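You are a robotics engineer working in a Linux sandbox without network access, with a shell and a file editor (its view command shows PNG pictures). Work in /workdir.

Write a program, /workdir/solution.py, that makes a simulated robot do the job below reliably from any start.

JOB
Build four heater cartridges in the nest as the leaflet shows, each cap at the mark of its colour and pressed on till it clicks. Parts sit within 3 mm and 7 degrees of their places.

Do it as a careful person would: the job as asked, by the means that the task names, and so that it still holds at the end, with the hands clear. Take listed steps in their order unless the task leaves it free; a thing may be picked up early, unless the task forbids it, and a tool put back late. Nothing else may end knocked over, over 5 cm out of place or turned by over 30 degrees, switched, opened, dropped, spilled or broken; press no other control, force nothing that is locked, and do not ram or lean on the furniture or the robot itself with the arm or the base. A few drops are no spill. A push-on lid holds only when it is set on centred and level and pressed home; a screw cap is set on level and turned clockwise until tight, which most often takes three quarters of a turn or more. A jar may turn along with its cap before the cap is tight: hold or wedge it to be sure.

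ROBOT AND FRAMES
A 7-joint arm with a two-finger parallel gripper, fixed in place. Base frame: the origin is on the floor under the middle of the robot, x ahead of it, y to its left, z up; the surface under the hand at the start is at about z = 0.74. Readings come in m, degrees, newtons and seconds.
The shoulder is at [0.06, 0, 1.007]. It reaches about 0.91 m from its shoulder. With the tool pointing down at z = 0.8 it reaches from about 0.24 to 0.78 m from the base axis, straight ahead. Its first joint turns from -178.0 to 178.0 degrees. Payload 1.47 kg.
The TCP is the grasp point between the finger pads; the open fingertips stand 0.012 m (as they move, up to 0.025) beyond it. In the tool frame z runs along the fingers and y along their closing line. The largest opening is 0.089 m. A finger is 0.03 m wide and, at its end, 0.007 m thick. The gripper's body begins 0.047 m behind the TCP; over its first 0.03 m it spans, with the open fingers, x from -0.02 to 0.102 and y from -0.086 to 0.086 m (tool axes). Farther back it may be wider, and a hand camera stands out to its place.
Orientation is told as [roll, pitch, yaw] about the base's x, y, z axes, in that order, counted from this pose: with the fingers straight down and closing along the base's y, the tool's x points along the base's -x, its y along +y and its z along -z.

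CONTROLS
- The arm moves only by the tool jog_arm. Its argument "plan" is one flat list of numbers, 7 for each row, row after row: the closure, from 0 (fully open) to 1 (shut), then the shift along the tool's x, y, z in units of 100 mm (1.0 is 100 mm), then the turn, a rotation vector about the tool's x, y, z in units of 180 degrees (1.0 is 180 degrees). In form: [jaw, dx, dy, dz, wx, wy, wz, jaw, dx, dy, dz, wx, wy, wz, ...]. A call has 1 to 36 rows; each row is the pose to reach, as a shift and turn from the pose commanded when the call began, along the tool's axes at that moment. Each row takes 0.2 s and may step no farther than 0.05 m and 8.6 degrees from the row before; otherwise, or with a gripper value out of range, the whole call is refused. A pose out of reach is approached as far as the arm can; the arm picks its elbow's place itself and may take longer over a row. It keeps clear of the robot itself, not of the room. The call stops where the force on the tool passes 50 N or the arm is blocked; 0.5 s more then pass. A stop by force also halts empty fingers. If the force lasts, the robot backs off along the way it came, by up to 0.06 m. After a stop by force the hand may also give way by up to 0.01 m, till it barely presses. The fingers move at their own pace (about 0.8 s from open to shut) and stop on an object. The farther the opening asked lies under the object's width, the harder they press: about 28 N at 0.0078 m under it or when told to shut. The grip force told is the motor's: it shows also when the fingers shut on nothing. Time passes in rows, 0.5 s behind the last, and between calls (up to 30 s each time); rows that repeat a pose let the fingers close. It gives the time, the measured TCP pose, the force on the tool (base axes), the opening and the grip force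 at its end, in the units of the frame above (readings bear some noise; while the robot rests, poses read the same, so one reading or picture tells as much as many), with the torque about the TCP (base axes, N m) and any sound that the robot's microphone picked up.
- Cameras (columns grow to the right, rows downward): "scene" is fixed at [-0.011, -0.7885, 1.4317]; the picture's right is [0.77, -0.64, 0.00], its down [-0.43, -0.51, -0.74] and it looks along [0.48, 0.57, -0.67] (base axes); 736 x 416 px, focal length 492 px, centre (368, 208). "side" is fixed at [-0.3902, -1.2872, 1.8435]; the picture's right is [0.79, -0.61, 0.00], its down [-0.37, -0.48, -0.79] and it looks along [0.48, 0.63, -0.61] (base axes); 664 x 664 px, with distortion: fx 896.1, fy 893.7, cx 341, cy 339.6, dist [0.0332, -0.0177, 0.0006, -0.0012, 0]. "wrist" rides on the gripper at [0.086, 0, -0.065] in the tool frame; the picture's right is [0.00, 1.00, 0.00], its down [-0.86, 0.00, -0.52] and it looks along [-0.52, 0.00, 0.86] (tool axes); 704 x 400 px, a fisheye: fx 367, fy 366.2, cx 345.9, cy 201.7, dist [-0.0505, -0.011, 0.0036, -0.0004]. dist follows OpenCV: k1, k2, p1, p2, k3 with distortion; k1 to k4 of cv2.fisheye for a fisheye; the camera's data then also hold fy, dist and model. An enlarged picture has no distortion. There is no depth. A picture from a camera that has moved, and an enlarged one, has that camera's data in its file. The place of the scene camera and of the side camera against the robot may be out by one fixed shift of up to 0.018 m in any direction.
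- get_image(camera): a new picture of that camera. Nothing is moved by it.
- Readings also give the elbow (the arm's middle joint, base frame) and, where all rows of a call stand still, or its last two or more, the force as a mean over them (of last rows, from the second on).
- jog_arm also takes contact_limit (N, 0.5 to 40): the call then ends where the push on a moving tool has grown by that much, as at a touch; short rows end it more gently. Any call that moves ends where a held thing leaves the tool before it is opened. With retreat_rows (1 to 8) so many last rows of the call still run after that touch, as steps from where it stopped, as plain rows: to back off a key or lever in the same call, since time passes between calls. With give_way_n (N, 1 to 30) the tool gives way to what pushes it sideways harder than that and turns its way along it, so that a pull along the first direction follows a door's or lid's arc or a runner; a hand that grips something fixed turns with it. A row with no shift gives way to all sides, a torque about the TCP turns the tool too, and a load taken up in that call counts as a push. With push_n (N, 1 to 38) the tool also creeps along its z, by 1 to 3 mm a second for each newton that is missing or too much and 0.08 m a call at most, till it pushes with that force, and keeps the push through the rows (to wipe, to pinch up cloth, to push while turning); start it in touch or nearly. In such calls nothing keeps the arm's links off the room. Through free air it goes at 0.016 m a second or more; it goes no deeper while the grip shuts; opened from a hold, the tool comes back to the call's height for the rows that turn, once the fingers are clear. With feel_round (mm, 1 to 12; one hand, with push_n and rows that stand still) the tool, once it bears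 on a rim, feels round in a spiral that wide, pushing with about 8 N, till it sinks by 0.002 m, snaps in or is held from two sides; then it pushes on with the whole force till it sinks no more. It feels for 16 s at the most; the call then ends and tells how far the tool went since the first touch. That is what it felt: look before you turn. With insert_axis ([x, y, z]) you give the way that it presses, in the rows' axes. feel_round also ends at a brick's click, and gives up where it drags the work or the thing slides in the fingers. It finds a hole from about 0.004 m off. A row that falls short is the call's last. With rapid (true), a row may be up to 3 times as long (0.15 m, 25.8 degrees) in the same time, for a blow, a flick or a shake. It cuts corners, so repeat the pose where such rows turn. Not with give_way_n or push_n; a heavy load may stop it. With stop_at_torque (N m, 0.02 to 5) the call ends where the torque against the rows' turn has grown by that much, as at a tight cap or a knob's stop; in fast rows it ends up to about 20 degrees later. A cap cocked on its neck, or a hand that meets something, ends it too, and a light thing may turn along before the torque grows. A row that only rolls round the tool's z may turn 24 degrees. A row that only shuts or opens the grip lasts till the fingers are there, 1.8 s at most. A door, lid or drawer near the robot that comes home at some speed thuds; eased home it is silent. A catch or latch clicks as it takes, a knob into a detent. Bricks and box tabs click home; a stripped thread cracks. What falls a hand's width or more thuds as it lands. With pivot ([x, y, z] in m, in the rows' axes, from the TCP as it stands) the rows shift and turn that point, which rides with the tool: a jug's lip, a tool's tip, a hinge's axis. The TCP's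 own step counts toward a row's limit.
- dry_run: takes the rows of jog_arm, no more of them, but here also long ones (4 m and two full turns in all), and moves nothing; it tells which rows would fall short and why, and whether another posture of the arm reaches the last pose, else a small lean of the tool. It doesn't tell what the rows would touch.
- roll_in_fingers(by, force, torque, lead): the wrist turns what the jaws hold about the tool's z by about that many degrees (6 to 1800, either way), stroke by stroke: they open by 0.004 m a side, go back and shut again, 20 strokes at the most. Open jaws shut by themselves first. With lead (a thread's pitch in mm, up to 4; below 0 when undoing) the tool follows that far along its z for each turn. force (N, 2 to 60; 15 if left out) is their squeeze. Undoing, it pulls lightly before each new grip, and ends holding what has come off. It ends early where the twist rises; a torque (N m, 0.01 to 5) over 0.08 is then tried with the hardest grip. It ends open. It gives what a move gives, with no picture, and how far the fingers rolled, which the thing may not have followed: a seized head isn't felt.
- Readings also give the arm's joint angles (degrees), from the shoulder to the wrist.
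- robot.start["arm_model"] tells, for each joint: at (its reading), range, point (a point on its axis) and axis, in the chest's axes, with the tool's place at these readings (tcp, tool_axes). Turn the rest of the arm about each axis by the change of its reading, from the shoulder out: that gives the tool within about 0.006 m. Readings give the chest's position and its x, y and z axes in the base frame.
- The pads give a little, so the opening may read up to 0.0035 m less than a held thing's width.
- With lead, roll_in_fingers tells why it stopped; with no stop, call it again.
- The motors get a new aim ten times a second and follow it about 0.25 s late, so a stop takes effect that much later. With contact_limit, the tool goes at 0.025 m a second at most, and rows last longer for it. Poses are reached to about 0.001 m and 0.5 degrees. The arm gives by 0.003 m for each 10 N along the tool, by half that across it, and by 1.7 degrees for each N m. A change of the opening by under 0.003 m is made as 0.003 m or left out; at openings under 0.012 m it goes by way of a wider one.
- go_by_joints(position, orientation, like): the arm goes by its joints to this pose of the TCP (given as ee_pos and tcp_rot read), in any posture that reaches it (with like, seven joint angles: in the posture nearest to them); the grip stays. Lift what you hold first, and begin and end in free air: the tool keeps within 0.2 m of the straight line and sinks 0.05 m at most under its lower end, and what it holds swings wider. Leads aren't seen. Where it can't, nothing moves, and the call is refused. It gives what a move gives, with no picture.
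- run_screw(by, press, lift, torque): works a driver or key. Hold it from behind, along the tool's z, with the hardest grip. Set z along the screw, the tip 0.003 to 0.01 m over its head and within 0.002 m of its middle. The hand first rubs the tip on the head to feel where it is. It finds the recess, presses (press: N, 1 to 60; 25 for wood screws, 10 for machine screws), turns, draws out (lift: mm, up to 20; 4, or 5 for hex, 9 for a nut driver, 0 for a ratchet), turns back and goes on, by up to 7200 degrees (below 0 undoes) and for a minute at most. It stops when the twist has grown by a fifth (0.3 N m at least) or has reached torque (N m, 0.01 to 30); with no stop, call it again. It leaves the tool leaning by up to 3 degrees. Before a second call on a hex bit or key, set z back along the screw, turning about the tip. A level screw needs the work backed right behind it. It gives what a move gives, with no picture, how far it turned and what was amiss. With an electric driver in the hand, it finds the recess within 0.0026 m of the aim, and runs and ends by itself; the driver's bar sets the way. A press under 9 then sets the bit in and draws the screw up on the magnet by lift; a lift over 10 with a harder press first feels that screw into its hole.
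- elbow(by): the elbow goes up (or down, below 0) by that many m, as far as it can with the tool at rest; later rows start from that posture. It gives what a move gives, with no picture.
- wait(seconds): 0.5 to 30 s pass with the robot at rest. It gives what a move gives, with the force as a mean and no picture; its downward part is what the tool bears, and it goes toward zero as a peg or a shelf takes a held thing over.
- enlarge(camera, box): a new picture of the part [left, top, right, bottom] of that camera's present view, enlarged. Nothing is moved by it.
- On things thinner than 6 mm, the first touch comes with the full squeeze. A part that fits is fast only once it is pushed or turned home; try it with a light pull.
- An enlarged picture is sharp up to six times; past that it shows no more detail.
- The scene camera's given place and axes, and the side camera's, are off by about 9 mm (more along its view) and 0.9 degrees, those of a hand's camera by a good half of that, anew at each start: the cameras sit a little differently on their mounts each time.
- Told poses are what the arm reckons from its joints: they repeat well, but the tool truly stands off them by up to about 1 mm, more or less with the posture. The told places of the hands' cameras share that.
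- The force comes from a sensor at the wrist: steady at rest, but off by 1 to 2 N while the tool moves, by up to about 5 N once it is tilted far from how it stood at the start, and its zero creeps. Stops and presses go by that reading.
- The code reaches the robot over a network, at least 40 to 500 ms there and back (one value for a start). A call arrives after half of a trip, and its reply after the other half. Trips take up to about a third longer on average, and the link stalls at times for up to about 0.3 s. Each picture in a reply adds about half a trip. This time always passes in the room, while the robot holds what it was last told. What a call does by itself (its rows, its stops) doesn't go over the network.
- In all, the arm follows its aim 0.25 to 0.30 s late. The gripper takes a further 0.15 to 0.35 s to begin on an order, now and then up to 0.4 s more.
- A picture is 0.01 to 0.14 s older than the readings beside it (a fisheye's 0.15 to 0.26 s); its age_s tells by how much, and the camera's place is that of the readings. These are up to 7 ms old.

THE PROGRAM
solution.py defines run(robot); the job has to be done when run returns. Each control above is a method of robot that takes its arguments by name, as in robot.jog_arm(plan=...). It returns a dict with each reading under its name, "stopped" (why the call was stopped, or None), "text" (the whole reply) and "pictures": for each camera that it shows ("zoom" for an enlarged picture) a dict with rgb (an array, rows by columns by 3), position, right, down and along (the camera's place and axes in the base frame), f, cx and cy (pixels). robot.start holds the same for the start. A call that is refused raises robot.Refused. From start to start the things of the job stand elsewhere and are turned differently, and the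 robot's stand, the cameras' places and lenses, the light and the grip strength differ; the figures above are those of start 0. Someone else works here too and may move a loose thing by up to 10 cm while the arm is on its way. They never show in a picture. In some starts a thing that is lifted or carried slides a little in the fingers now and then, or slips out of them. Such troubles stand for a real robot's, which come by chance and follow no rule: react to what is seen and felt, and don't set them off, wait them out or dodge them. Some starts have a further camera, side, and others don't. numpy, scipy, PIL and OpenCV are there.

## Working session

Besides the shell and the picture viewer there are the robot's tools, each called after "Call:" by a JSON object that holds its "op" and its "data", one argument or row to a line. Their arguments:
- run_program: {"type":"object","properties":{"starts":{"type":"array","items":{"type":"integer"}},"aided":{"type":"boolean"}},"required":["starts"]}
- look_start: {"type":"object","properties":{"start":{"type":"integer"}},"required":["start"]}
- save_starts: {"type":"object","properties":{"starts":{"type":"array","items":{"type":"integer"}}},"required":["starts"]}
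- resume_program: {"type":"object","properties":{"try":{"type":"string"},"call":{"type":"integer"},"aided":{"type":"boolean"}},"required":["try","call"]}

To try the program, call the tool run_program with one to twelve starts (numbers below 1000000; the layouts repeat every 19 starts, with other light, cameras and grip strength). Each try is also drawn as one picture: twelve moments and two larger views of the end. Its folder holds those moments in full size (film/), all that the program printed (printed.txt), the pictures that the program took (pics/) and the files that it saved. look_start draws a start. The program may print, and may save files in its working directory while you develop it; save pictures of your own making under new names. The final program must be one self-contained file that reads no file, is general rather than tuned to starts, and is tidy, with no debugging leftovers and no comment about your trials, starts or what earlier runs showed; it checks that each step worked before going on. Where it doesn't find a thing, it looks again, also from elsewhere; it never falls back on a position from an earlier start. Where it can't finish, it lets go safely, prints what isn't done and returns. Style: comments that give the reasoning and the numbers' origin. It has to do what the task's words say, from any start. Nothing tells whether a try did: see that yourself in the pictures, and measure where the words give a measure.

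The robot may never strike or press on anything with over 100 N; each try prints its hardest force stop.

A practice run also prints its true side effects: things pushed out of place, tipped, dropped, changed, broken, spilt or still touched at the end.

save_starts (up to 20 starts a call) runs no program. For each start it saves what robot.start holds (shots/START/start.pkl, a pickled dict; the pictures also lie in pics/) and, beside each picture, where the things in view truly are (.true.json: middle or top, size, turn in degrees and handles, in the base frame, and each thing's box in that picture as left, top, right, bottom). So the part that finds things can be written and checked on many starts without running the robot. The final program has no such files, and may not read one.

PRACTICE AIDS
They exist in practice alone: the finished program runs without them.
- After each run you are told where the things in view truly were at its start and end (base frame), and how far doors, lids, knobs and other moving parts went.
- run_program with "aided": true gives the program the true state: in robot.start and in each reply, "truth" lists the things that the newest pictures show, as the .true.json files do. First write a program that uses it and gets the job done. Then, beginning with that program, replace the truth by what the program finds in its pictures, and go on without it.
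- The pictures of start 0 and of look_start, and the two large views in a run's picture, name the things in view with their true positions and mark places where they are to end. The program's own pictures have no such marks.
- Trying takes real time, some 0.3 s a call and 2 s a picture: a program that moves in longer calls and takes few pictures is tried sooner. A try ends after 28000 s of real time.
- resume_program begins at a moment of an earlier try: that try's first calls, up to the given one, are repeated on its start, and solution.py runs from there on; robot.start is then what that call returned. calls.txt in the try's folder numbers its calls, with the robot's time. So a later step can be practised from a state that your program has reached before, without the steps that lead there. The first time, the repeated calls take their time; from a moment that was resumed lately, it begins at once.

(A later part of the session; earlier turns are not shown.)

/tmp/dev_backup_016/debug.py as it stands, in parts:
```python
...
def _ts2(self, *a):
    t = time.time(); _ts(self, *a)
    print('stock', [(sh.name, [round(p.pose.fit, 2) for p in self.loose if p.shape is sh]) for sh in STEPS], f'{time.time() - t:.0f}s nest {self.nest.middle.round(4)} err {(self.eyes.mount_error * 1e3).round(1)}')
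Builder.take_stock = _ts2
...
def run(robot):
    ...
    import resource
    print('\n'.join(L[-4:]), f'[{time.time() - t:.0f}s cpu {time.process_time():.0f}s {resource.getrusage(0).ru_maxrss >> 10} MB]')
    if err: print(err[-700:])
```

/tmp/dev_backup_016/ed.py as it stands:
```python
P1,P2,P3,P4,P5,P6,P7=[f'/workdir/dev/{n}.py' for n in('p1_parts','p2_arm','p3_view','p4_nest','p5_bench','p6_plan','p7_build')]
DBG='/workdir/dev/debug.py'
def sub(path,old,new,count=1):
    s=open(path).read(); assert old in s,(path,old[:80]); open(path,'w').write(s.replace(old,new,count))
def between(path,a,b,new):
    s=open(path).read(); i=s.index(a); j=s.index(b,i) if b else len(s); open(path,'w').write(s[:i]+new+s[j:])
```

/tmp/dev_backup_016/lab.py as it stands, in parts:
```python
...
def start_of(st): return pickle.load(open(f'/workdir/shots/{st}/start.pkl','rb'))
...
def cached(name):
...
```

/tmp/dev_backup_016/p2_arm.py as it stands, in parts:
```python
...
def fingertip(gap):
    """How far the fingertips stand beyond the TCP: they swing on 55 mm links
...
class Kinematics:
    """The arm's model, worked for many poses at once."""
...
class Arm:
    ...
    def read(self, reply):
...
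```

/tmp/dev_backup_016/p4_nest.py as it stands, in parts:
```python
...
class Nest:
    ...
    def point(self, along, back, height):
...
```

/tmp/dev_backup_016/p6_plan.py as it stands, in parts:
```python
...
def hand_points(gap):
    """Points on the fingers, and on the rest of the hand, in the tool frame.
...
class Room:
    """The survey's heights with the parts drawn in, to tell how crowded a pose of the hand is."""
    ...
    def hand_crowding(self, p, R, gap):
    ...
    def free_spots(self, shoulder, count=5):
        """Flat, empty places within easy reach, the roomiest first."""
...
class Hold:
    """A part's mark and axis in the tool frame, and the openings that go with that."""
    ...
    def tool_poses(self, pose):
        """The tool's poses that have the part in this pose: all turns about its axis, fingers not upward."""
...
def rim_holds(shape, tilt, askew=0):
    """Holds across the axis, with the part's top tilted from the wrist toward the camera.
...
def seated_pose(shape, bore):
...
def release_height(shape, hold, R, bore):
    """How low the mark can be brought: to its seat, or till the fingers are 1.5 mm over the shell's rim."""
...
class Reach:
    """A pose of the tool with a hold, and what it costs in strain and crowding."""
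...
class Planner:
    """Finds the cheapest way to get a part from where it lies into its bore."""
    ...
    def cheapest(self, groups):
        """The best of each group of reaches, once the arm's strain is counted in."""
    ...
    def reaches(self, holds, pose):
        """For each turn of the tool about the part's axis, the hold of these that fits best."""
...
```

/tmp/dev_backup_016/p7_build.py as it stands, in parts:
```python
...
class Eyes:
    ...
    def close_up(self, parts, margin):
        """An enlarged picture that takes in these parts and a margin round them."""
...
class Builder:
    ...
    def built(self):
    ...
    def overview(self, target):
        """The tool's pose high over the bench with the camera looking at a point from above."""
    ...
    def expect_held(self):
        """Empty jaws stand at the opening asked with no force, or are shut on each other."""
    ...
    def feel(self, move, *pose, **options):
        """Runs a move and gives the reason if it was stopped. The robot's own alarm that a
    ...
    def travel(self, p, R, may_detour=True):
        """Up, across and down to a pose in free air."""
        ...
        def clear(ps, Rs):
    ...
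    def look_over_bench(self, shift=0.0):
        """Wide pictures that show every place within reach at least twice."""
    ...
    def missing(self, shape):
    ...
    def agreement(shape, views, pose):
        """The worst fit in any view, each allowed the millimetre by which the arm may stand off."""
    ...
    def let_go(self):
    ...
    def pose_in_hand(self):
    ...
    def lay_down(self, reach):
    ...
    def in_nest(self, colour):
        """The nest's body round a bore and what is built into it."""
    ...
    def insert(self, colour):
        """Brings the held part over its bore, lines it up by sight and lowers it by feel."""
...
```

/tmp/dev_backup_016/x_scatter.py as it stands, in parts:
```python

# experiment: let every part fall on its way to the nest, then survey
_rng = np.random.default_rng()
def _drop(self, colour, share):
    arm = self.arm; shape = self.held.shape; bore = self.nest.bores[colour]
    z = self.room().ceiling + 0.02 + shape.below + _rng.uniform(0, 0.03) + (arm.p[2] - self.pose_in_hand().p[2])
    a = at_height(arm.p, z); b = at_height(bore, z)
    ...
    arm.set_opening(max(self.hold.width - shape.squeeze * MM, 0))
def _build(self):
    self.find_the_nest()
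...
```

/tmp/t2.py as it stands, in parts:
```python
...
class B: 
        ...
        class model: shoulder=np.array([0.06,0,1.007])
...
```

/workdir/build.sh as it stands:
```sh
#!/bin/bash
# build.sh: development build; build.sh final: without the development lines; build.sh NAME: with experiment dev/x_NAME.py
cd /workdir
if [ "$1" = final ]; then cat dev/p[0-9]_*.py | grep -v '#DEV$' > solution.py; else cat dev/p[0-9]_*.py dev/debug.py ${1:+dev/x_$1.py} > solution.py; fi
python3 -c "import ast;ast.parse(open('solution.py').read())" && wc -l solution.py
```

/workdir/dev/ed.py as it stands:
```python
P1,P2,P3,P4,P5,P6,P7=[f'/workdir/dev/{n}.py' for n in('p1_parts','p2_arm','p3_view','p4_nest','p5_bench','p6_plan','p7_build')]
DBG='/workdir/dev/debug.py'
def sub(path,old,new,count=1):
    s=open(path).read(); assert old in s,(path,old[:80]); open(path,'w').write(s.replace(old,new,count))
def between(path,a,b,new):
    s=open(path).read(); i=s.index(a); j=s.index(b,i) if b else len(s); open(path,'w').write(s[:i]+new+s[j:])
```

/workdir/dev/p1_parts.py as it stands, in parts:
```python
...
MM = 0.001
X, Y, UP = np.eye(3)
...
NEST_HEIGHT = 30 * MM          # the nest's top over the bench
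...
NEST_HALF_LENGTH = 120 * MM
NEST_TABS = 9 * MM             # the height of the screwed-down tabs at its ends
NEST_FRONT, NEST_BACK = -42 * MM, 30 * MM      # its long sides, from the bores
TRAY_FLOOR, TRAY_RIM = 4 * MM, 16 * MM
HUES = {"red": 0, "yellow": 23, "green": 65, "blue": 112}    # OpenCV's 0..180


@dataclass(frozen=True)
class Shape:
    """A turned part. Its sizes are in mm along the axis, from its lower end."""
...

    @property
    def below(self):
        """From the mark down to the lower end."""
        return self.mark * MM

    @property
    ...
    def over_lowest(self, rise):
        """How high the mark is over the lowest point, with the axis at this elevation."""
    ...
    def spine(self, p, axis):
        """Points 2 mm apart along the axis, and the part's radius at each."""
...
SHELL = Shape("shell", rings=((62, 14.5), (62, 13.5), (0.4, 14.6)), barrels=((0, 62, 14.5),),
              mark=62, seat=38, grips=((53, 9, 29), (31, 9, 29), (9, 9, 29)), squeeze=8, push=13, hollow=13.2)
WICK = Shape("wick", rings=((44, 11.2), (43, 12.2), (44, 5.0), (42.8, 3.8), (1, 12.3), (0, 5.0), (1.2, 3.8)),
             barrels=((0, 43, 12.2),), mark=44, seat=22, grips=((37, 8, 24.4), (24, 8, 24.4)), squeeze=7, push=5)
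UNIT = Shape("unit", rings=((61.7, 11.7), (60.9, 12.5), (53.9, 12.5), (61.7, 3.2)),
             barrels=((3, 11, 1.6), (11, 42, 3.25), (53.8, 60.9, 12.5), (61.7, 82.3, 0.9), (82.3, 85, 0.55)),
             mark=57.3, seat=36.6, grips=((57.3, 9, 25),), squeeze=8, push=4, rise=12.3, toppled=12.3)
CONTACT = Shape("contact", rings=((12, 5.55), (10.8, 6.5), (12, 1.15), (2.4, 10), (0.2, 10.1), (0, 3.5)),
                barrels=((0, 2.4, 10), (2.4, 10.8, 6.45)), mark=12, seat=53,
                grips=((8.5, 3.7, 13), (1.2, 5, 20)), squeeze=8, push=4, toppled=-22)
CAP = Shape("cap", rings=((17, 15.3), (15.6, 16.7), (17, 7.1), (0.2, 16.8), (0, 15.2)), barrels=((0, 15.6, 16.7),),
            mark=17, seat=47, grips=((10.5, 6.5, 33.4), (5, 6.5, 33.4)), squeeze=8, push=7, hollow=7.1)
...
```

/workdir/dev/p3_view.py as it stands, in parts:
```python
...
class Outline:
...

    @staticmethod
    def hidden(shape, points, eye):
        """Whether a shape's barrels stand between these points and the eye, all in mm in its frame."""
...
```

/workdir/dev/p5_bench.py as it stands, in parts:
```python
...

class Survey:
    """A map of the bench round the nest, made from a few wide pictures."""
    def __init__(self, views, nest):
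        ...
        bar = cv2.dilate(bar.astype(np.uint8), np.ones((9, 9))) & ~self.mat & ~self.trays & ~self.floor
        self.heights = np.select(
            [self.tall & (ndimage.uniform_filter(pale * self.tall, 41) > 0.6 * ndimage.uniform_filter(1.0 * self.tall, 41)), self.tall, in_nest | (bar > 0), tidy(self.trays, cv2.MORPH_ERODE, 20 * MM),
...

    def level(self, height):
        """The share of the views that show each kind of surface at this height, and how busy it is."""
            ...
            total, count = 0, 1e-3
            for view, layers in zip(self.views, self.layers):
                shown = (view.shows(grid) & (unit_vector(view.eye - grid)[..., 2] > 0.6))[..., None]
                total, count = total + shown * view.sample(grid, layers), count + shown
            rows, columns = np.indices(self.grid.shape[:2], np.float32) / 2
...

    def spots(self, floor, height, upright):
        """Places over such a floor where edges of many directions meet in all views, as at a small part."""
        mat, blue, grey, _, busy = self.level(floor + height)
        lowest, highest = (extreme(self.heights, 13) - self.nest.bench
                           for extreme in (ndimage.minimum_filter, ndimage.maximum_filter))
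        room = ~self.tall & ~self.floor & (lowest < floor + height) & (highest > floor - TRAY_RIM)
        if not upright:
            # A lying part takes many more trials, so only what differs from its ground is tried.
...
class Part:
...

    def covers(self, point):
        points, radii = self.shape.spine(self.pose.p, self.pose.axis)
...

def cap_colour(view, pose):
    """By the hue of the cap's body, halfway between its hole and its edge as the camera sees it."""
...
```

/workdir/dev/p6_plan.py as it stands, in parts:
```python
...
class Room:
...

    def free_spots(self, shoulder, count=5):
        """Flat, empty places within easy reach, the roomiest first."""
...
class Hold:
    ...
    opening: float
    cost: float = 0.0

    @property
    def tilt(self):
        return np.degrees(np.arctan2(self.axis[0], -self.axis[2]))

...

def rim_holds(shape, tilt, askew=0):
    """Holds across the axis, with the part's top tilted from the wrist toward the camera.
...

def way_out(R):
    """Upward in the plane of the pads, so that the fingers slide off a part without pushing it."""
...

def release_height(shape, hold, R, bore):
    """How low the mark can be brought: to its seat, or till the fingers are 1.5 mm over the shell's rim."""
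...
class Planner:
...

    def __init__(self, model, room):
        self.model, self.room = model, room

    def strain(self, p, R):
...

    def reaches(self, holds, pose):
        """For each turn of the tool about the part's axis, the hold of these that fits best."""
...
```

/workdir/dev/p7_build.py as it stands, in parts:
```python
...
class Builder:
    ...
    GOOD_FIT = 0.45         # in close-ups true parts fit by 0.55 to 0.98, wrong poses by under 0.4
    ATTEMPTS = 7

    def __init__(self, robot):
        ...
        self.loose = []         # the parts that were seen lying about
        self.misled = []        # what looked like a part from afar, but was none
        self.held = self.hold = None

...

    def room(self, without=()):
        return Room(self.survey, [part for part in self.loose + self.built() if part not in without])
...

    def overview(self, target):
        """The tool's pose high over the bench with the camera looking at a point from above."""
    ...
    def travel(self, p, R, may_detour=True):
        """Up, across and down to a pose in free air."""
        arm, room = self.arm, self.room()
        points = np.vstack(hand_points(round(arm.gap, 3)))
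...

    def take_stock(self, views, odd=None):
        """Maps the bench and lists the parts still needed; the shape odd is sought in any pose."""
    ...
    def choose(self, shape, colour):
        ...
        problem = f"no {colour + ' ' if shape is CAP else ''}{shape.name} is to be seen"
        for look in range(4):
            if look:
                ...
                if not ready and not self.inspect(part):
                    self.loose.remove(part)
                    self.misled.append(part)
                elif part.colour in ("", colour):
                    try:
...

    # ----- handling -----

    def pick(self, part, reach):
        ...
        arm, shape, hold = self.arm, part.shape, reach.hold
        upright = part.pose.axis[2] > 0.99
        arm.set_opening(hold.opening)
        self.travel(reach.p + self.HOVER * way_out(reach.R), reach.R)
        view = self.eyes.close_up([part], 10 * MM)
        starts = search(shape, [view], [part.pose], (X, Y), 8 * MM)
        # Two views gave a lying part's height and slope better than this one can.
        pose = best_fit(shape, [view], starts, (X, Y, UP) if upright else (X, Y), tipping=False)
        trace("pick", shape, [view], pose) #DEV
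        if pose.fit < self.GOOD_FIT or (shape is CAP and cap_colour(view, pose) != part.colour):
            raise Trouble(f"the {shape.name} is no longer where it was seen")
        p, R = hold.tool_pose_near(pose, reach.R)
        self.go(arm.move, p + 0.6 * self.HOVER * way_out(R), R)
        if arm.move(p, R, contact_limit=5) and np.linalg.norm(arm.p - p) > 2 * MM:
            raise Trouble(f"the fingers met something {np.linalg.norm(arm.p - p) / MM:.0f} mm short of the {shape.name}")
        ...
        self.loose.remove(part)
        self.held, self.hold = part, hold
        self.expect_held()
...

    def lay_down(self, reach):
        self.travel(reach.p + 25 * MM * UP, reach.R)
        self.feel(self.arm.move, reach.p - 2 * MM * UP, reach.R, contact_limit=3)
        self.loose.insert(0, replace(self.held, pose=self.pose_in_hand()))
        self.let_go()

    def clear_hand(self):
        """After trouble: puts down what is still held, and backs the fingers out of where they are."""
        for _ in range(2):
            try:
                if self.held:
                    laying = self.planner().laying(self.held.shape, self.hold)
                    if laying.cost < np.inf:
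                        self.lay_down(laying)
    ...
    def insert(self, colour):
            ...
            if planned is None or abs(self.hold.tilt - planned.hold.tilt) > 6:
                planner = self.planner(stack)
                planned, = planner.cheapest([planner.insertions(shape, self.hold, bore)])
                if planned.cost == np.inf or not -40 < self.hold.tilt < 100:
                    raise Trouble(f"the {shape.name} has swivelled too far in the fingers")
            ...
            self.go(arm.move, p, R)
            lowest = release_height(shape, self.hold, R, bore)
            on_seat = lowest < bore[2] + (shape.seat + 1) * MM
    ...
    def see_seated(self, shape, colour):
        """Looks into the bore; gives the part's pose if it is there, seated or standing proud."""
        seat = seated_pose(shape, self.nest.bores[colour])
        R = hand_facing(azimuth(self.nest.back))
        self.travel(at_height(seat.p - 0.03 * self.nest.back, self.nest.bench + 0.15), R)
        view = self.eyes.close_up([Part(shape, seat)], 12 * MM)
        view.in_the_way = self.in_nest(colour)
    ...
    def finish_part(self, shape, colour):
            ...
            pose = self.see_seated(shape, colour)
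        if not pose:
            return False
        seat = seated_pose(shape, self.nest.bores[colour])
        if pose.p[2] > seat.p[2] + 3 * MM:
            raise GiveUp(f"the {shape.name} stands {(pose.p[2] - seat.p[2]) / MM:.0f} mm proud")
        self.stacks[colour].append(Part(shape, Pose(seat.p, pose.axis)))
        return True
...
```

View /tmp/a.png

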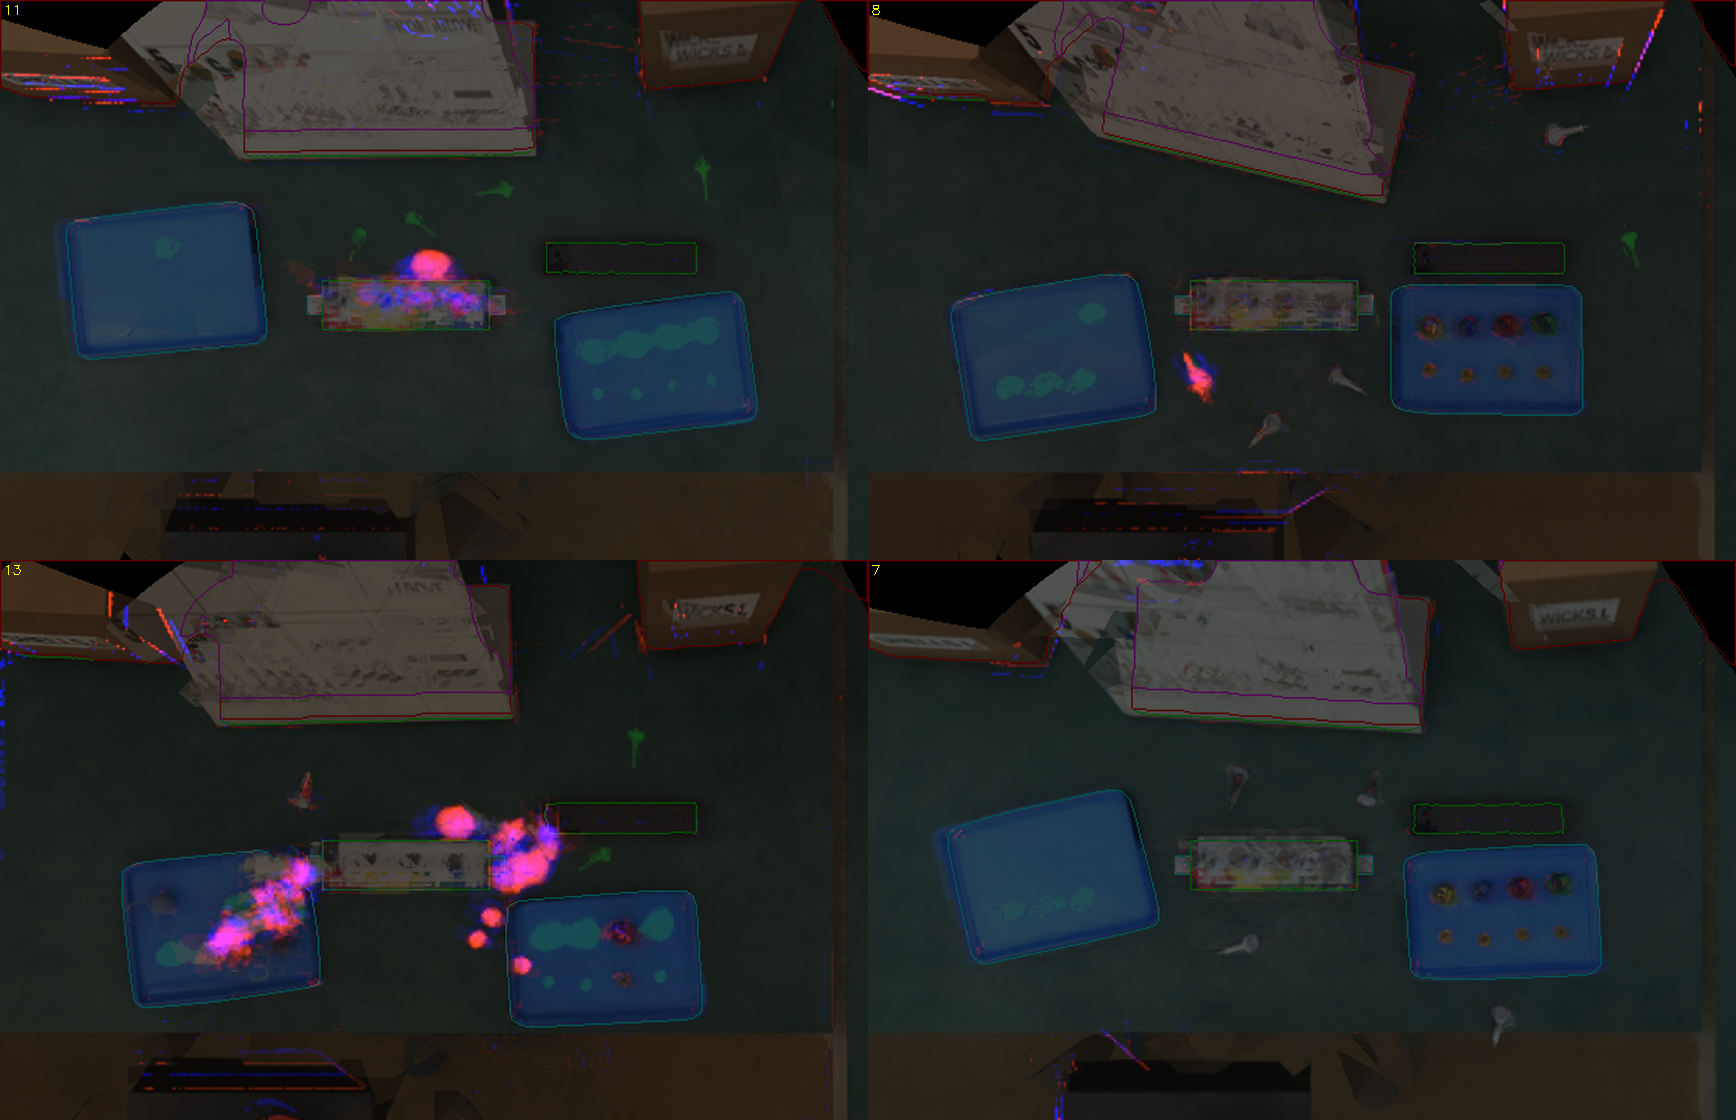

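```bash
cd /workdir && cat > /tmp/e.py <<'E'
exec(open('dev/ed.py').read())
sub(P5,'''            for view, layers in zip(self.views, self.layers):
                shown = (view.shows(grid) & (unit_vector(view.eye - grid)[..., 2] > 0.6))[..., None]
''','''            for view, layers in zip(self.views, self.layers):
                shown = shows_from_above(view, grid)[..., None]
''')
sub(P5,'''class Survey:''','''def shows_from_above(view, points):
    return view.shows(points) & (unit_vector(view.eye - points)[..., 2] > 0.6)


class Survey:''')
sub(P5,'''        lowest, highest = (extreme(self.heights, 13) - self.nest.bench
                           for extreme in (ndimage.minimum_filter, ndimage.maximum_filter))
        room = ~self.tall & ~self.floor & (lowest < floor + height) & (highest > floor - TRAY_RIM)
''','''        room = self.room_over(floor, height)
''')
sub(P5,'''    def spots(self''','''    def room_over(self, floor, height):
        """Where a thing could be at this height over ground that is about as high as the floor."""
        lowest, highest = (extreme(self.heights, 13) - self.nest.bench
                           for extreme in (ndimage.minimum_filter, ndimage.maximum_filter))
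        return ~self.tall & ~self.floor & (lowest < floor + height) & (highest > floor - TRAY_RIM)

    def newcomers(self, earlier_views):
        """Places where something has turned up since the bench was seen from about the same poses."""
        found, near = [], np.ones((3, 3))
        for floor in (0, NEST_HEIGHT):
            grid, total, count = self.grid + (floor + 10 * MM) * UP, 0, 1e-3
            for view, earlier, layers in zip(self.views, earlier_views, self.layers):
                shown = shows_from_above(view, grid) & earlier.shows(grid)
                now, then = (each.sample(grid, log_colours(each)) for each in (view, earlier))
                then += np.median((now - then)[shown], axis=0)
                # Grain changes a colour by a few percent. Bare ground is where a part has gone.
                changed = np.maximum(now - cv2.dilate(then, near), cv2.erode(then, near) - now).max(2) > 0.15
                mat, blue, _, _, busy = np.moveaxis(view.sample(grid, layers), -1, 0)
                total, count = total + (shown & changed & ((mat + blue < 0.5) | (busy > 0.03))), count + shown
            share = ndimage.gaussian_filter(total / count, 5 * MM / CELL) * self.room_over(floor, 10 * MM)
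            peaks = (share == ndimage.maximum_filter(share, 21)) & (share > 0.25) & (count > 2)
            found += zip(share[peaks], grid[peaks])
        return [spot for _, spot in sorted(found, key=lambda pair: -pair[0])]

    def spots(self''')
between(P5,'        self.heights = np.select(','    def level(self','''        mostly_pale = ndimage.uniform_filter(self.tall * (pale - 0.6), 41) > 0
        tabs = (np.abs(along) < NEST_HALF_LENGTH + 22 * MM) & (np.abs(back + 6 * MM) < 14 * MM)
        self.heights = np.full(mat.shape, nest.bench, np.float32)
        for place, height in ((tabs, NEST_TABS), (self.trays, TRAY_RIM),
                              (tidy(self.trays, cv2.MORPH_ERODE, 20 * MM), TRAY_FLOOR),
                              (in_nest | (bar > 0), NEST_HEIGHT), (self.tall, BOX_HEIGHT),
                              (self.tall & mostly_pale, leaflet)):
            self.heights[place] = (nest.bench + height * place)[place]

''')
sub(P1,'TRAY_FLOOR, TRAY_RIM = 4 * MM, 16 * MM\n','TRAY_FLOOR, TRAY_RIM = 4 * MM, 16 * MM\nBOX_HEIGHT = 0.12\n')
sub(P5,'def cap_colour(view, pose):','''def looks_open(view, pose):
    """Whether a shell shows its open end, whose inside is less than half as bright as its rim."""
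    circle = np.array([heading(a)[:2] for a in range(0, 360, 5)]) @ np.array(across(pose.axis))
    inside, rim = (np.median(view.sample(points).mean(2)[view.shows(points)])
                   for points in (pose.p + np.reshape(radii, (-1, 1, 1)) * MM * circle for radii in ((3, 7, 11), 14)))
    print(f"    open? {inside:.0f} {rim:.0f}") #DEV
    return inside < 0.75 * rim


def cap_colour(view, pose):''')

# planner
sub(P6,'''    cost: float = 0.0

    @property
    def tilt''','''    cost: float = 0.0
    usual: bool = False     # whether the part can go into its place from it

    @property
    def tilt''')
between(P6,'def rim_holds(','def way_out','''def rim_holds(shape, tilt, askew=0, grip=0):
    """Holds across the axis, with the part's top tilted from the wrist toward the camera.

    Less deep, off the fingers' middle or less wide open costs more, but fits a tighter spot.
    """
    place, depth, width = np.array(shape.grips[grip]) * MM
    if tilt and width < 2 * shape.radius - MM:
        return []       # the pads' corners would close on a wider piece
    axis = -heading(-tilt, askew)[[1, 2, 0]]
    usual = not askew and not grip and (-35 < tilt < 95 if shape is UNIT else abs(tilt) < 25)
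    holds = [Hold(np.array([aside, 0, fingertip(width) - share * depth]) + (shape.below - place) * axis, axis, width,
                  width + play + 0.3 * abs(askew) * MM,
                  2 * (1 - share) + 0.06 * abs(aside) / MM + 0.4 * (play < 10 * MM) + 0.05 * abs(askew), usual)
             for share in (1, 0.75, 0.5) for aside in np.array([0, -4, 4, -8, 8]) * MM for play in (12 * MM, 6 * MM)]
    # The gripper's body begins 47 mm behind the TCP.
    points, radii = shape.spine(holds[0].p, axis)
    return holds if (points[:, 2] - radii * abs(axis[0])).min() > -36 * MM else []


def face_holds(side):
    """A unit pinched by the two faces of its 8.7 mm disc, clear above the square shank's 6.4 mm
    corners. It serves beside a wall and at full stretch, but only to lay the unit elsewhere."""
    return [Hold(np.array([aside, 0, fingertip(8.7 * MM) + 7.5 * MM]), side * Y, 8.7 * MM, 19 * MM,
                 0.8 + 0.06 * abs(aside) / MM) for aside in np.array([0, -6, 6]) * MM]


''')
sub(P6,'''    def __init__(self, model, room):
        self.model, self.room = model, room
''','''    def __init__(self, model, survey, parts):
        self.model, self.parts, self.room = model, parts, Room(survey, parts)
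''')
between(P6,'    def reaches(self',None,'''    def reaches(self, holds, pose, room=None):
        """For each turn of the tool about the part's axis, the hold of these that fits best."""
        table = []
        for hold in holds:
            p, R = hold.tool_poses(pose)
            costs = hold.cost + (room or self.room).hand_crowding(p, R, hold.opening) + 2.5 * (1 + R[:, 2, 2]) ** 2
            table.append([Reach(cost, hold, *tool) for cost, *tool in zip(costs, p, R)])
        return [min(column, key=lambda reach: reach.cost) for column in zip(*table)]

    def insertions(self, shape, holds, bore):
        """For each hold, the best reach that brings the part into this bore."""
        room = Room(self.room.survey, [part for part in self.parts if apart(part.pose.p, bore) > 3 * MM])
        return self.cheapest(self.reaches([replace(hold, cost=0, opening=hold.width + 10 * MM)],
                                          Pose(at_height(bore, release_height(shape, hold, bore)), UP), room)
                             for hold in holds)

    def picks(self, families, pose):
        return [pick for pick in self.cheapest(self.reaches(holds, pose) for holds in families) if pick.cost < np.inf]

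    def plan(self, part, bore):
        """How to take the part, and the reach that lays it down first if that is needed."""
        shape = part.shape
        if part.upright:
            plain, = self.cheapest([self.reaches(rim_holds(shape, 0), part.pose)])
            if plain.cost < self.DETOUR:
                return plain, None
        # No tilt is open that has the wrist lower than the part.
        rise = 90 - angle_between(part.pose.axis, UP)
        tilts = [tilt for tilt in range(-180, 180, 10) if abs(abs(tilt) - 90 + rise) < 80]
        picks = self.picks([rim_holds(shape, tilt, grip=grip) for tilt in tilts for grip in range(len(shape.grips))]
                           + ([face_holds(1), face_holds(-1)] if shape is UNIT else []), part.pose)
        # Friction holds a part that is taken askew, well enough to lay it elsewhere.
        for askew in (12, 24):
            picks = picks or self.picks([rim_holds(shape, tilt, side * askew, len(shape.grips) - 1)
                                         for tilt in tilts for side in (-1, 1)], part.pose)
        if not picks:
            raise Trouble(f"there is no room or reach to take the {shape.name}")
        direct = [pick for pick in picks if pick.hold.usual]
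        insertions = self.insertions(shape, [pick.hold for pick in direct], bore)
        options = [(pick.cost + insertion.cost, pick, None) for pick, insertion in zip(direct, insertions)]
        lies = None
        for pick in sorted(picks, key=lambda pick: pick.cost):
            if pick.cost + self.DETOUR + 1.5 < min((option[0] for option in options), default=np.inf):
                lies = lies or self.lies(shape)
                laying = self.laying(pick.hold, lies)
                options.append((pick.cost + laying.cost + self.DETOUR, pick, laying))
        cost, pick, laying = min(options, key=lambda option: option[0])
        if cost == np.inf:
            raise Trouble(f"no hold on the {shape.name} leads to its place")
        return pick, laying

    def lies(self, shape):
        """Poses on free spots in which a part can be let go, each with the cost of going on from there."""
        lies = []
        for spot in self.room.free_spots(self.model.shoulder):
            def resting(direction, rise):
                return Pose(spot + shape.over_lowest(rise) * UP, heading(direction, rise))

            # Lying on its side a part is best taken with the fingers leaning 15 degrees toward its foot.
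            lying = [resting(direction, shape.toppled) for direction in range(0, 360, 30)]
            holds = rim_holds(shape, 75 - shape.toppled, grip=len(shape.grips) - 1)[::4]
            onward = self.cheapest(self.reaches(holds, pose) for pose in lying)
            lies += [(pose, reach.cost + 2 * self.DETOUR * (shape is not UNIT)) for pose, reach in zip(lying, onward)]
            if shape is not UNIT:
                onward, = self.cheapest([self.reaches(rim_holds(shape, 0)[::4], resting(0, 90))])
                lies.append((resting(0, 90), onward.cost))
                # It settles on its foot from about half the slant at which it would topple.
                slant = np.degrees(np.arctan2(shape.radius, shape.below / 2)) / 2
                lies += [(resting(direction, 90 - slant), onward.cost + 1.5) for direction in range(0, 360, 30)]
        return lies

    def laying(self, hold, lies):
        """The reach that lets a held part go in the best of these poses, from 2 mm up or, at a cost, 6 mm."""
        return min(self.cheapest(self.reaches([replace(hold, cost=cost + extra)], Pose(pose.p + lift * UP, pose.axis))
                                 for pose, cost in lies for lift, extra in ((2 * MM, 0), (6 * MM, 2))),
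                   key=lambda reach: reach.cost)
''')
between(P6,'def release_height(','@dataclass\nclass Reach','''def release_height(shape, hold, bore):
    """How low the mark can be brought: to its seat, or till the fingers are 1.5 mm over the shell's rim."""
    rim = bore[2] + (SHELL.seat * MM if shape in (WICK, UNIT) else 0)
    fingers = (hand_points(hold.width)[0] - hold.p) @ hold.axis
    return max(bore[2] + shape.seat * MM, rim + 1.5 * MM - fingers.min())


''')
sub(P5,'''    def covers(self, point):''','''    @property
    def upright(self):
        return self.pose.axis[2] > 0.99

    def covers(self, point):''')

# builder
sub(P7,'''        self.misled = []        # what looked like a part from afar, but was none
''','''        self.first_views = []   # of the bench before anything was touched
''')
between(P7,'    def room(self','    def overview','''    def known(self):
        return self.loose + self.built()

    def planner(self, without=None):
        return Planner(self.arm.model, self.survey, [part for part in self.known() if part is not without])

''')
sub(P7,'arm, room = self.arm, self.room()','arm, room = self.arm, Room(self.survey, self.known())')
between(P7,'    def take_stock(self','    @staticmethod\n    def agreement','''    def lacking(self, shape):
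        """How many parts of this shape are not accounted for."""
        return len(self.missing(shape)) - sum(part.shape is shape for part in self.loose)

    def take_stock(self, views):
        """Maps the bench and accounts for the parts still needed. What has moved is looked at closely."""
        before, untouched = self.loose, not self.first_views
        self.survey, self.loose = Survey(views, self.nest), []
        self.first_views = self.first_views or views
        doubtful = []
        for shape in (CAP, SHELL, WICK, CONTACT, UNIT):
            found = self.survey.ready_parts(shape, self.known() + doubtful) if self.lacking(shape) else []
            for part in found[:self.lacking(shape)]:
                same = [old for old in before if old.shape is shape and apart(old.pose.p, part.pose.p) < 5 * MM
                        and angle_between(old.pose.axis, part.pose.axis) < 15]
                if same or (untouched and part.upright):
                    self.loose += same[:1] or [part]
                else:
                    doubtful.append(part)
        for part in doubtful:
            self.inspect([part])
        for trials in self.hiding_places():
            if trials:
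                self.inspect(trials)
        for view in views:
            view.edge_maps.clear()

    def hiding_places(self):
        """While parts are lacking: for one likely place after the other, what might lie there."""
        def at(spot):
            return [Part(shape, Pose(spot + shape.to_middle * UP, UP)) for shape in STEPS if self.lacking(shape)]

        def unknown(spot):
            return not any(part.covers(spot) for part in self.known())

        if any(map(self.lacking, STEPS)) and self.survey.views is not self.first_views:
            yield from map(at, itertools.islice(filter(unknown, self.survey.newcomers(self.first_views)), 6))
            # Caught in the mouth of the bore that it was meant for.
            shape = next(filter(self.missing, STEPS))
            yield at(self.nest.bores[self.missing(shape)[-1]] + (shape.seat + 25) * MM * UP - shape.to_middle * UP)
        for shape in STEPS:
            for part in self.survey.suspects(shape, self.known())[:6] if self.lacking(shape) else []:
                yield [part] if self.lacking(shape) and unknown(part.middle) else []

    def inspect(self, trials):
        """Looks closely, from two sides, at a place where one of these parts may be, and books what is there."""
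        middle, views = trials[0].middle, []
        sideways = np.cross(UP, unit_vector(at_height(middle - self.arm.model.shoulder, 0)))
        for side in (0.09, -0.09):
            self.travel(*self.overview(middle + side * sideways))
            views.append(self.eyes.close_up(trials, 35 * MM))
            views[-1].in_the_way = [part for colour, bore in self.nest.bores.items() if apart(bore, middle) < 30 * MM
                                    for part in self.in_nest(colour)]
        part = max((self.measured(trial, views) for trial in trials), key=lambda part: part.pose.fit)
        trace("inspect", part.shape, views, part.pose) #DEV
        # What is built or booked already has round edges too, so over it the fit has to be better.
        under = [other for other in self.known() if other.covers(part.middle)]
        if part.pose.fit < (0.6 if under else self.GOOD_FIT) or any(
                other.shape is part.shape and np.linalg.norm(other.middle - part.middle) < 10 * MM for other in under):
            return False
        self.loose.insert(0, part)
        return True

    def measured(self, trial, views):
        """The part that fits these close views best, starting from a guess at it."""
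        shape = trial.shape
        starts = search(shape, views, [trial.pose], (X, Y, UP), 6 * MM, 1.5 * MM)
        pose = best_fit(shape, views, starts, reach=2 * MM)
        pose.fit = self.agreement(shape, views, pose)
        # A shell's outline is the same end for end, so a known direction is kept.
        if pose.fit < (0.5 if shape in (SHELL, UNIT) else 0.75):
            other = any_pose(shape, views, trial.middle)
            other.fit = self.agreement(shape, views, other)
            pose = max(pose, other, key=lambda pose: pose.fit)
        # A wick is the same both ways up, and a shell that stands shows which end is open.
        if shape in (SHELL, WICK) and pose.axis[2] < (-0.7 if shape is SHELL else 0):
            pose = pose.end_for_end(shape)
        if shape is SHELL and pose.axis[2] > 0.7 and not looks_open(views[0], pose):
            pose = pose.end_for_end(shape)
        return Part(shape, self.survey.settled(shape, pose), cap_colour(views[0], pose) if shape is CAP else "")

''')
between(P7,'        for look in range(4):','    # ----- handling','''        for shift in (None, 0.06, -0.06, 0):
            if shift is not None:
                self.take_stock(self.look_over_bench(shift))
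            for part in self.loose:
                if part.shape is shape and part.colour in ("", colour):
                    try:
                        return part, *self.planner(without=part).plan(part, self.nest.bores[colour])
                    except Trouble as trouble:
                        problem = str(trouble)
        raise GiveUp(problem)

''')
sub(P7,'''        upright = part.pose.axis[2] > 0.99
''','')
sub(P7,'''        view = self.eyes.close_up([part], 10 * MM)
''','''        self.loose.remove(part)
        view = self.eyes.close_up([part], 10 * MM)
''')
sub(P7,'(X, Y, UP) if upright else (X, Y)','(X, Y, UP) if part.upright else (X, Y)')
sub(P7,'''        self.loose.remove(part)
        self.held, self.hold = part, hold''','''        self.held, self.hold = part, hold''')
between(P7,'    def lay_down(self','    def clear_hand','''    def lay_down(self, reach):
        """Lets the held part go where the reach has it, and sees how it has come to lie."""
        self.travel(reach.p + 25 * MM * UP, reach.R)
        self.feel(self.arm.move, reach.p - 1.5 * MM * UP, reach.R, contact_limit=3)
        part = replace(self.held, pose=self.pose_in_hand())
        self.let_go()
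        if not self.inspect([part]):
            raise Trouble(f"the {part.shape.name} did not stay where it was laid")

''')
sub(P7,'''                    laying = self.planner().laying(self.held.shape, self.hold)
''','''                    planner = self.planner()
                    laying = planner.laying(self.hold, planner.lies(self.held.shape))
''')
sub(P7,'''                planner = self.planner(stack)
                planned, = planner.cheapest([planner.insertions(shape, self.hold, bore)])
''','''                planned, = self.planner().insertions(shape, [self.hold], bore)
''')
sub(P7,'release_height(shape, self.hold, R, bore)','release_height(shape, self.hold, bore)')
sub(P7,'''        if not pose:
            return False
        seat = seated_pose(shape, self.nest.bores[colour])
        if pose.p[2] > seat.p[2] + 3 * MM:
            raise GiveUp(f"the {shape.name} stands {(pose.p[2] - seat.p[2]) / MM:.0f} mm proud")
''','''        seat = seated_pose(shape, self.nest.bores[colour])
        if not pose or pose.p[2] > seat.p[2] + 3 * MM:
            return False
''')
sub(P7,'ATTEMPTS = 7','ATTEMPTS = 10')
sub(DBG,"print('stock', [(sh.name, [round(p.pose.fit, 2) for p in self.loose if p.shape is sh]) for sh in STEPS],","print('stock', ' '.join(sh.name + ':' + ','.join(f'{p.pose.fit:.2f}' for p in self.loose if p.shape is sh) for sh in STEPS),")
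E
python3 /tmp/e.py; cat > /tmp/t.py <<'E'
exec(open('dev/odd_eval.py').read())
def trace(*a): pass
# plans for parts in odd poses on a real map
vs,nest=cached('015_start3'); S=Survey(vs,nest); model=Kinematics(start_of(3)); bore=nest.bores['green']
spot=nest.point(0.05,0.11,0)
for shape in (SHELL,WICK,CONTACT,CAP):
    for rise,az in ((-90,0),(shape.toppled,0),(shape.toppled,90),(shape.toppled,200)):
        if shape is WICK and rise==-90: continue
        pose=Pose(spot+shape.over_lowest(rise)*UP,heading(az,rise)); out=[]; t=time.time()
        for k in range(4):
            try: pick,lay=Planner(model,S,[]).plan(Part(shape,pose),bore)
            except Trouble as e: out.append(str(e)); break
            out.append(f"tilt {pick.hold.tilt:.0f} c{pick.cost:.1f} lean {angle_between(pick.R[:,2],-UP):.0f}")
            if not lay: break
            ax=lay.R@pick.hold.axis; p=lay.p+lay.R@pick.hold.p; r=90-angle_between(ax,UP); out.append(f"-> rise {r:.0f} c{lay.cost:.1f} lean {angle_between(lay.R[:,2],-UP):.0f} |")
            r=90 if r>50 else r; pose=Pose(at_height(p,S.heights[S.cells(p)]+shape.over_lowest(r)),heading(azimuth(ax),r))
        print(shape.name,rise,az,*out,f'{time.time()-t:.0f}s',flush=True)
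E
python3 /tmp/t.py
```

```text
shell -90 0 tilt -110 c2.0 lean 70 -> rise 0 c6.6 lean 20 | tilt -20 c3.5 lean 70 5s
shell 0 0 tilt 90 c1.9 lean 0 -> rise 77 c3.9 lean 77 | tilt -0 c0.0 lean 0 13s
shell 0 90 tilt 70 c2.1 lean 20 -> rise 90 c1.9 lean 70 | tilt -0 c0.0 lean 0 19s
shell 0 200 tilt -40 c1.5 lean 50 -> rise 90 c0.6 lean 40 | tilt -0 c0.0 lean 0 7s
wick 0 0 tilt 110 c1.1 lean 20 -> rise 0 c6.8 lean 20 | tilt 70 c0.8 lean 20 -> rise 90 c1.9 lean 70 | tilt -0 c0.0 lean 0 17s
wick 0 90 tilt 90 c0.8 lean 0 -> rise 75 c3.8 lean 75 | tilt -0 c0.0 lean 0 11s
wick 0 200 tilt 70 c1.8 lean 20 -> rise 90 c1.9 lean 70 | tilt -0 c0.0 lean 0 9s
contact -90 0 tilt -120 c3.7 lean 60 -> rise -22 c6.9 lean 8 | tilt 110 c0.3 lean 2 -> rise -22 c6.5 lean 2 | tilt 110 c0.0 lean 2 -> rise -22 c6.5 lean 2 | tilt 110 c0.0 lean 2 -> rise -22 c6.5 lean 2 | 18s
contact -22 0 tilt 140 c1.9 lean 28 -> rise -22 c7.1 lean 28 | tilt 110 c0.0 lean 2 -> rise -22 c6.5 lean 2 | tilt 110 c0.0 lean 2 -> rise -22 c6.5 lean 2 | tilt 110 c0.0 lean 2 -> rise -22 c6.5 lean 2 | 16s
contact -22 90 tilt -120 c0.7 lean 8 -> rise -22 c6.9 lean 8 | tilt 110 c0.3 lean 2 -> rise -22 c6.5 lean 2 | tilt 110 c0.0 lean 2 -> rise -22 c6.5 lean 2 | tilt 110 c0.0 lean 2 -> rise -22 c6.5 lean 2 | 20s
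contact -22 200 tilt 110 c1.0 lean 2 -> rise -22 c6.5 lean 2 | tilt 110 c0.0 lean 2 -> rise -22 c6.5 lean 2 | tilt 110 c0.0 lean 2 -> rise -22 c6.5 lean 2 | tilt 110 c0.0 lean 2 -> rise -22 c6.5 lean 2 | 16s
cap -90 0 tilt -120 c3.2 lean 60 -> rise 0 c6.4 lean 30 | tilt -20 c3.1 lean 70 4s
cap 0 0 tilt 110 c0.5 lean 20 -> rise 58 c5.4 lean 78 | tilt -0 c0.0 lean 0 7s
cap 0 90 tilt 90 c0.4 lean 10 -> rise 58 c2.9 lean 58 | tilt -0 c0.0 lean 0 10s
cap 0 200 tilt -60 c0.8 lean 30 -> rise 58 c1.5 lean 28 | tilt -0 c0.0 lean 0 5s
```

```bash
cd /workdir && cat > /tmp/e.py <<'E'
exec(open('dev/ed.py').read())
sub(P6,'reach.cost + 2 * self.DETOUR * (shape is not UNIT)','reach.cost + 4 * self.DETOUR * (shape is not UNIT)')
between(P6,'    def laying(self',None,'''    def laying(self, hold, lies):
        """The reach that lets a held part go in the best of these poses. Where the fingers'
        corners reach lower than the part, it has to drop a little."""
        return min(self.cheapest(self.reaches([replace(hold, cost=cost + 0.4 * drop)],
                                              Pose(pose.p + (2 + drop) * MM * UP, pose.axis))
                                 for pose, cost in lies for drop in (0, 5, 11)), key=lambda reach: reach.cost)
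''')
sub(P6,'''        direct = [pick for pick in picks if pick.hold.usual]
''','''        # Only a unit goes in from lying. The rest are stood up, which also shows a shell's open end.
        direct = [pick for pick in picks if pick.hold.usual and (shape is UNIT or rise > 45)]
''')
sub(P6,'free_spots(self, shoulder, count=5)','free_spots(self, shoulder, count=4)')
sub(P7,'''        if pose.fit < self.GOOD_FIT or (shape is CAP and cap_colour(view, pose) != part.colour):
            raise Trouble(f"the {shape.name} is no longer where it was seen")
''','''        if pose.fit < self.GOOD_FIT or (shape is CAP and cap_colour(view, pose) != part.colour):
            raise Trouble(f"the {shape.name} is no longer where it was seen")
        if shape is SHELL and part.upright and not looks_open(view, pose):
            raise Trouble("the shell stands upside down")
''')
E
python3 /tmp/e.py; sed -i 's/for shape in (SHELL,WICK,CONTACT,CAP)/for shape in (WICK,CONTACT)/' /tmp/t.py; python3 /tmp/t.py
```

```text
wick 0 0 tilt 110 c1.1 lean 20 -> rise 0 c12.8 lean 20 | tilt 70 c0.8 lean 20 -> rise 90 c1.9 lean 70 | tilt -0 c0.0 lean 0 23s
wick 0 90 tilt 90 c0.8 lean 0 -> rise 75 c3.8 lean 75 | tilt -0 c0.0 lean 0 15s
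wick 0 200 tilt 70 c1.8 lean 20 -> rise 90 c1.9 lean 70 | tilt -0 c0.0 lean 0 11s
contact -90 0 tilt -120 c3.7 lean 60 -> rise -22 c12.9 lean 8 | tilt -40 c6.1 lean 72 -> rise 60 c2.8 lean 10 | tilt -0 c0.0 lean 0 13s
contact -22 0 tilt 140 c1.9 lean 28 -> rise -22 c13.1 lean 28 | tilt 110 c0.0 lean 2 -> rise -22 c12.5 lean 2 | tilt 110 c0.0 lean 2 -> rise -22 c12.5 lean 2 | tilt 110 c0.0 lean 2 -> rise -22 c12.5 lean 2 | 25s
contact -22 90 tilt -120 c0.7 lean 8 -> rise -22 c12.9 lean 8 | tilt -40 c6.1 lean 72 -> rise 60 c2.8 lean 10 | tilt -0 c0.0 lean 0 25s
contact -22 200 tilt -60 c3.2 lean 52 -> rise 60 c6.0 lean 30 | tilt -0 c0.0 lean 0 7s
```

```bash
cd /workdir && cat > /tmp/e.py <<'E'
exec(open('dev/ed.py').read())
between(P6,'    def reaches(self','    def insertions','''    @staticmethod
    def priced(room, hold, p, R, costs):
        """These poses of the tool as reaches; crowding and a lean of the hand add to their costs."""
        costs = costs + room.hand_crowding(p, R, hold.opening) + 2.5 * (1 + R[:, 2, 2]) ** 2
        return [Reach(cost, hold, *tool) for cost, *tool in zip(costs, p, R)]

    def reaches(self, holds, pose):
        """For each turn of the tool about the part's axis, the hold of these that fits best."""
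        table = [self.priced(self.room, hold, *hold.tool_poses(pose), hold.cost) for hold in holds]
        return [min(column, key=lambda reach: reach.cost) for column in zip(*table)]

''')
between(P6,'        return self.cheapest(self.reaches([replace(hold, cost=0, opening','    def picks','''        lowest = [Pose(at_height(bore, release_height(shape, hold, bore)), UP) for hold in holds]
        return self.cheapest(self.priced(room, replace(hold, opening=hold.width + 10 * MM), *hold.tool_poses(pose), 0)
                             for hold, pose in zip(holds, lowest))

''')
between(P6,'    def lies(self',None,'''    def lies(self, shape):
        """Ways to let a part go on a free spot: the spot, the part's pose and the cost of going on from there."""
        lies, directions = [], range(0, 360, 30)
        for spot in self.room.free_spots(self.model.shoulder):
            def resting(direction, rise):
                return Pose(spot + shape.over_lowest(rise) * UP, heading(direction, rise))

            # Lying on its side a part is best taken with the fingers leaning 15 degrees toward its foot.
            lying = [resting(direction, shape.toppled) for direction in directions]
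            holds = rim_holds(shape, 75 - shape.toppled, grip=len(shape.grips) - 1)[::4]
            onward = self.cheapest(self.reaches(holds, pose) for pose in lying)
            last_resort = 0 if shape is UNIT else 4 * self.DETOUR
            lies += [(spot, pose, reach.cost + last_resort) for pose, reach in zip(lying, onward)]
            if shape is not UNIT:
                onward, = self.cheapest([self.reaches(rim_holds(shape, 0)[::4], resting(0, 90))])
                lies.append((spot, resting(0, 90), onward.cost))
                # Let go aslant, it settles on its foot as long as its middle is over that.
                toppling = np.degrees(np.arctan2(shape.radius, shape.to_middle))
                lies += [(spot, resting(direction, 90 - share * toppling), onward.cost + 6 * share ** 2)
                         for direction in directions for share in (0.5, 0.75)]
        return lies

    def laying(self, hold, lies):
        """The reach that lets a held part go in the best of these ways, from 2 mm up."""
        reaches = []
        for spot, pose, cost in lies:
            p, R = hold.tool_poses(pose)
            # Where the fingers' corners reach lower than the part, it has to drop a little.
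            corners = p[:, 2] + (R[:, 2] @ hand_points(hold.opening)[0].T).min(1)
            drop = np.maximum(spot[2] + 2 * MM - corners, 0)
            reaches += self.priced(self.room, hold, p + (2 * MM + drop)[:, None] * UP, R,
                                   cost + np.where(drop < 18 * MM, 0.3 * drop / MM, np.inf))
        return self.cheapest([sorted(reaches, key=lambda reach: reach.cost)[:150]])[0]
''')
E
python3 /tmp/e.py; sed -i 's/for shape in (WICK,CONTACT)/for shape in (SHELL,WICK,CONTACT,CAP)/' /tmp/t.py; python3 /tmp/t.py
```

```text
shell -90 0 tilt -120 c1.2 lean 60 -> rise 0 c13.2 lean 30 | tilt 60 c0.6 lean 30 -> rise 90 c1.1 lean 60 | tilt -0 c0.0 lean 0 11s
shell 0 0 tilt 90 c1.9 lean 0 -> rise 77 c3.9 lean 77 | tilt -0 c0.0 lean 0 8s
shell 0 90 tilt 70 c2.1 lean 20 -> rise 90 c1.9 lean 70 | tilt -0 c0.0 lean 0 10s
shell 0 200 tilt -40 c1.5 lean 50 -> rise 90 c0.6 lean 40 | tilt -0 c0.0 lean 0 3s
wick 0 0 tilt 100 c1.9 lean 10 -> rise 69 c6.3 lean 79 | tilt -0 c0.0 lean 0 5s
wick 0 90 tilt 90 c0.8 lean 0 -> rise 76 c3.8 lean 76 | tilt -0 c0.0 lean 0 7s
wick 0 200 tilt 70 c1.8 lean 20 -> rise 90 c1.9 lean 70 | tilt -0 c0.0 lean 0 3s
contact -90 0 tilt -140 c2.0 lean 40 -> rise -22 c14.7 lean 28 | tilt -50 c3.9 lean 62 -> rise 48 c4.0 lean 8 | tilt -0 c1.2 lean 42 8s
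contact -22 0 tilt 140 c1.9 lean 28 -> rise -22 c13.1 lean 28 | tilt 110 c0.0 lean 2 -> rise 48 c8.2 lean 68 | tilt -0 c1.4 lean 42 6s
contact -22 90 tilt 120 c1.1 lean 8 -> rise 48 c8.0 lean 78 | tilt -0 c1.4 lean 42 5s
contact -22 200 tilt -60 c3.2 lean 52 -> rise 48 c4.4 lean 18 | tilt -0 c1.2 lean 42 4s
cap -90 0 tilt -120 c3.2 lean 60 -> rise 0 c12.4 lean 30 | tilt 60 c0.1 lean 30 -> rise 59 c2.1 lean 29 | tilt -0 c0.0 lean 0 10s
cap 0 0 tilt -80 c1.8 lean 14 -> rise 44 c3.5 lean 34 | tilt -50 c0.1 lean 8 -> rise 59 c1.5 lean 19 | tilt -0 c0.0 lean 0 9s
cap 0 90 tilt 90 c0.4 lean 10 -> rise 59 c3.0 lean 59 | tilt -0 c0.0 lean 0 6s
cap 0 200 tilt -60 c0.8 lean 30 -> rise 59 c1.5 lean 29 | tilt -0 c0.0 lean 0 3s
```

```bash
cd /workdir && python3 - <<'E'
s=open('dev/x_scatter.py').read()
s=s[:s.index('def _build')].replace('self.room().ceiling','Room(self.survey, self.known()).ceiling').replace('let every part fall on its way to the nest, then survey','let parts fall on their way to the nest')
s+='''_insert = Builder.insert
_DONE = set()
def _insert2(self, colour):
    key = (self.held.shape.name, colour)
    if key not in _DONE and _rng.uniform() < 0.35:
        _DONE.add(key)
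        _drop(self, colour, min(_rng.uniform(0.1, 1.1), 1)); self.expect_held()
    return _insert(self, colour)
Builder.insert = _insert2
'''
open('dev/x_drops.py','w').write(s)
exec(open('dev/ed.py').read())
sub(DBG,"print('\\n'.join(L[-4:]),","print(len(L), '\\n'.join(L[-2:]),")
E
./build.sh drops
```

```text
1779 solution.py
```

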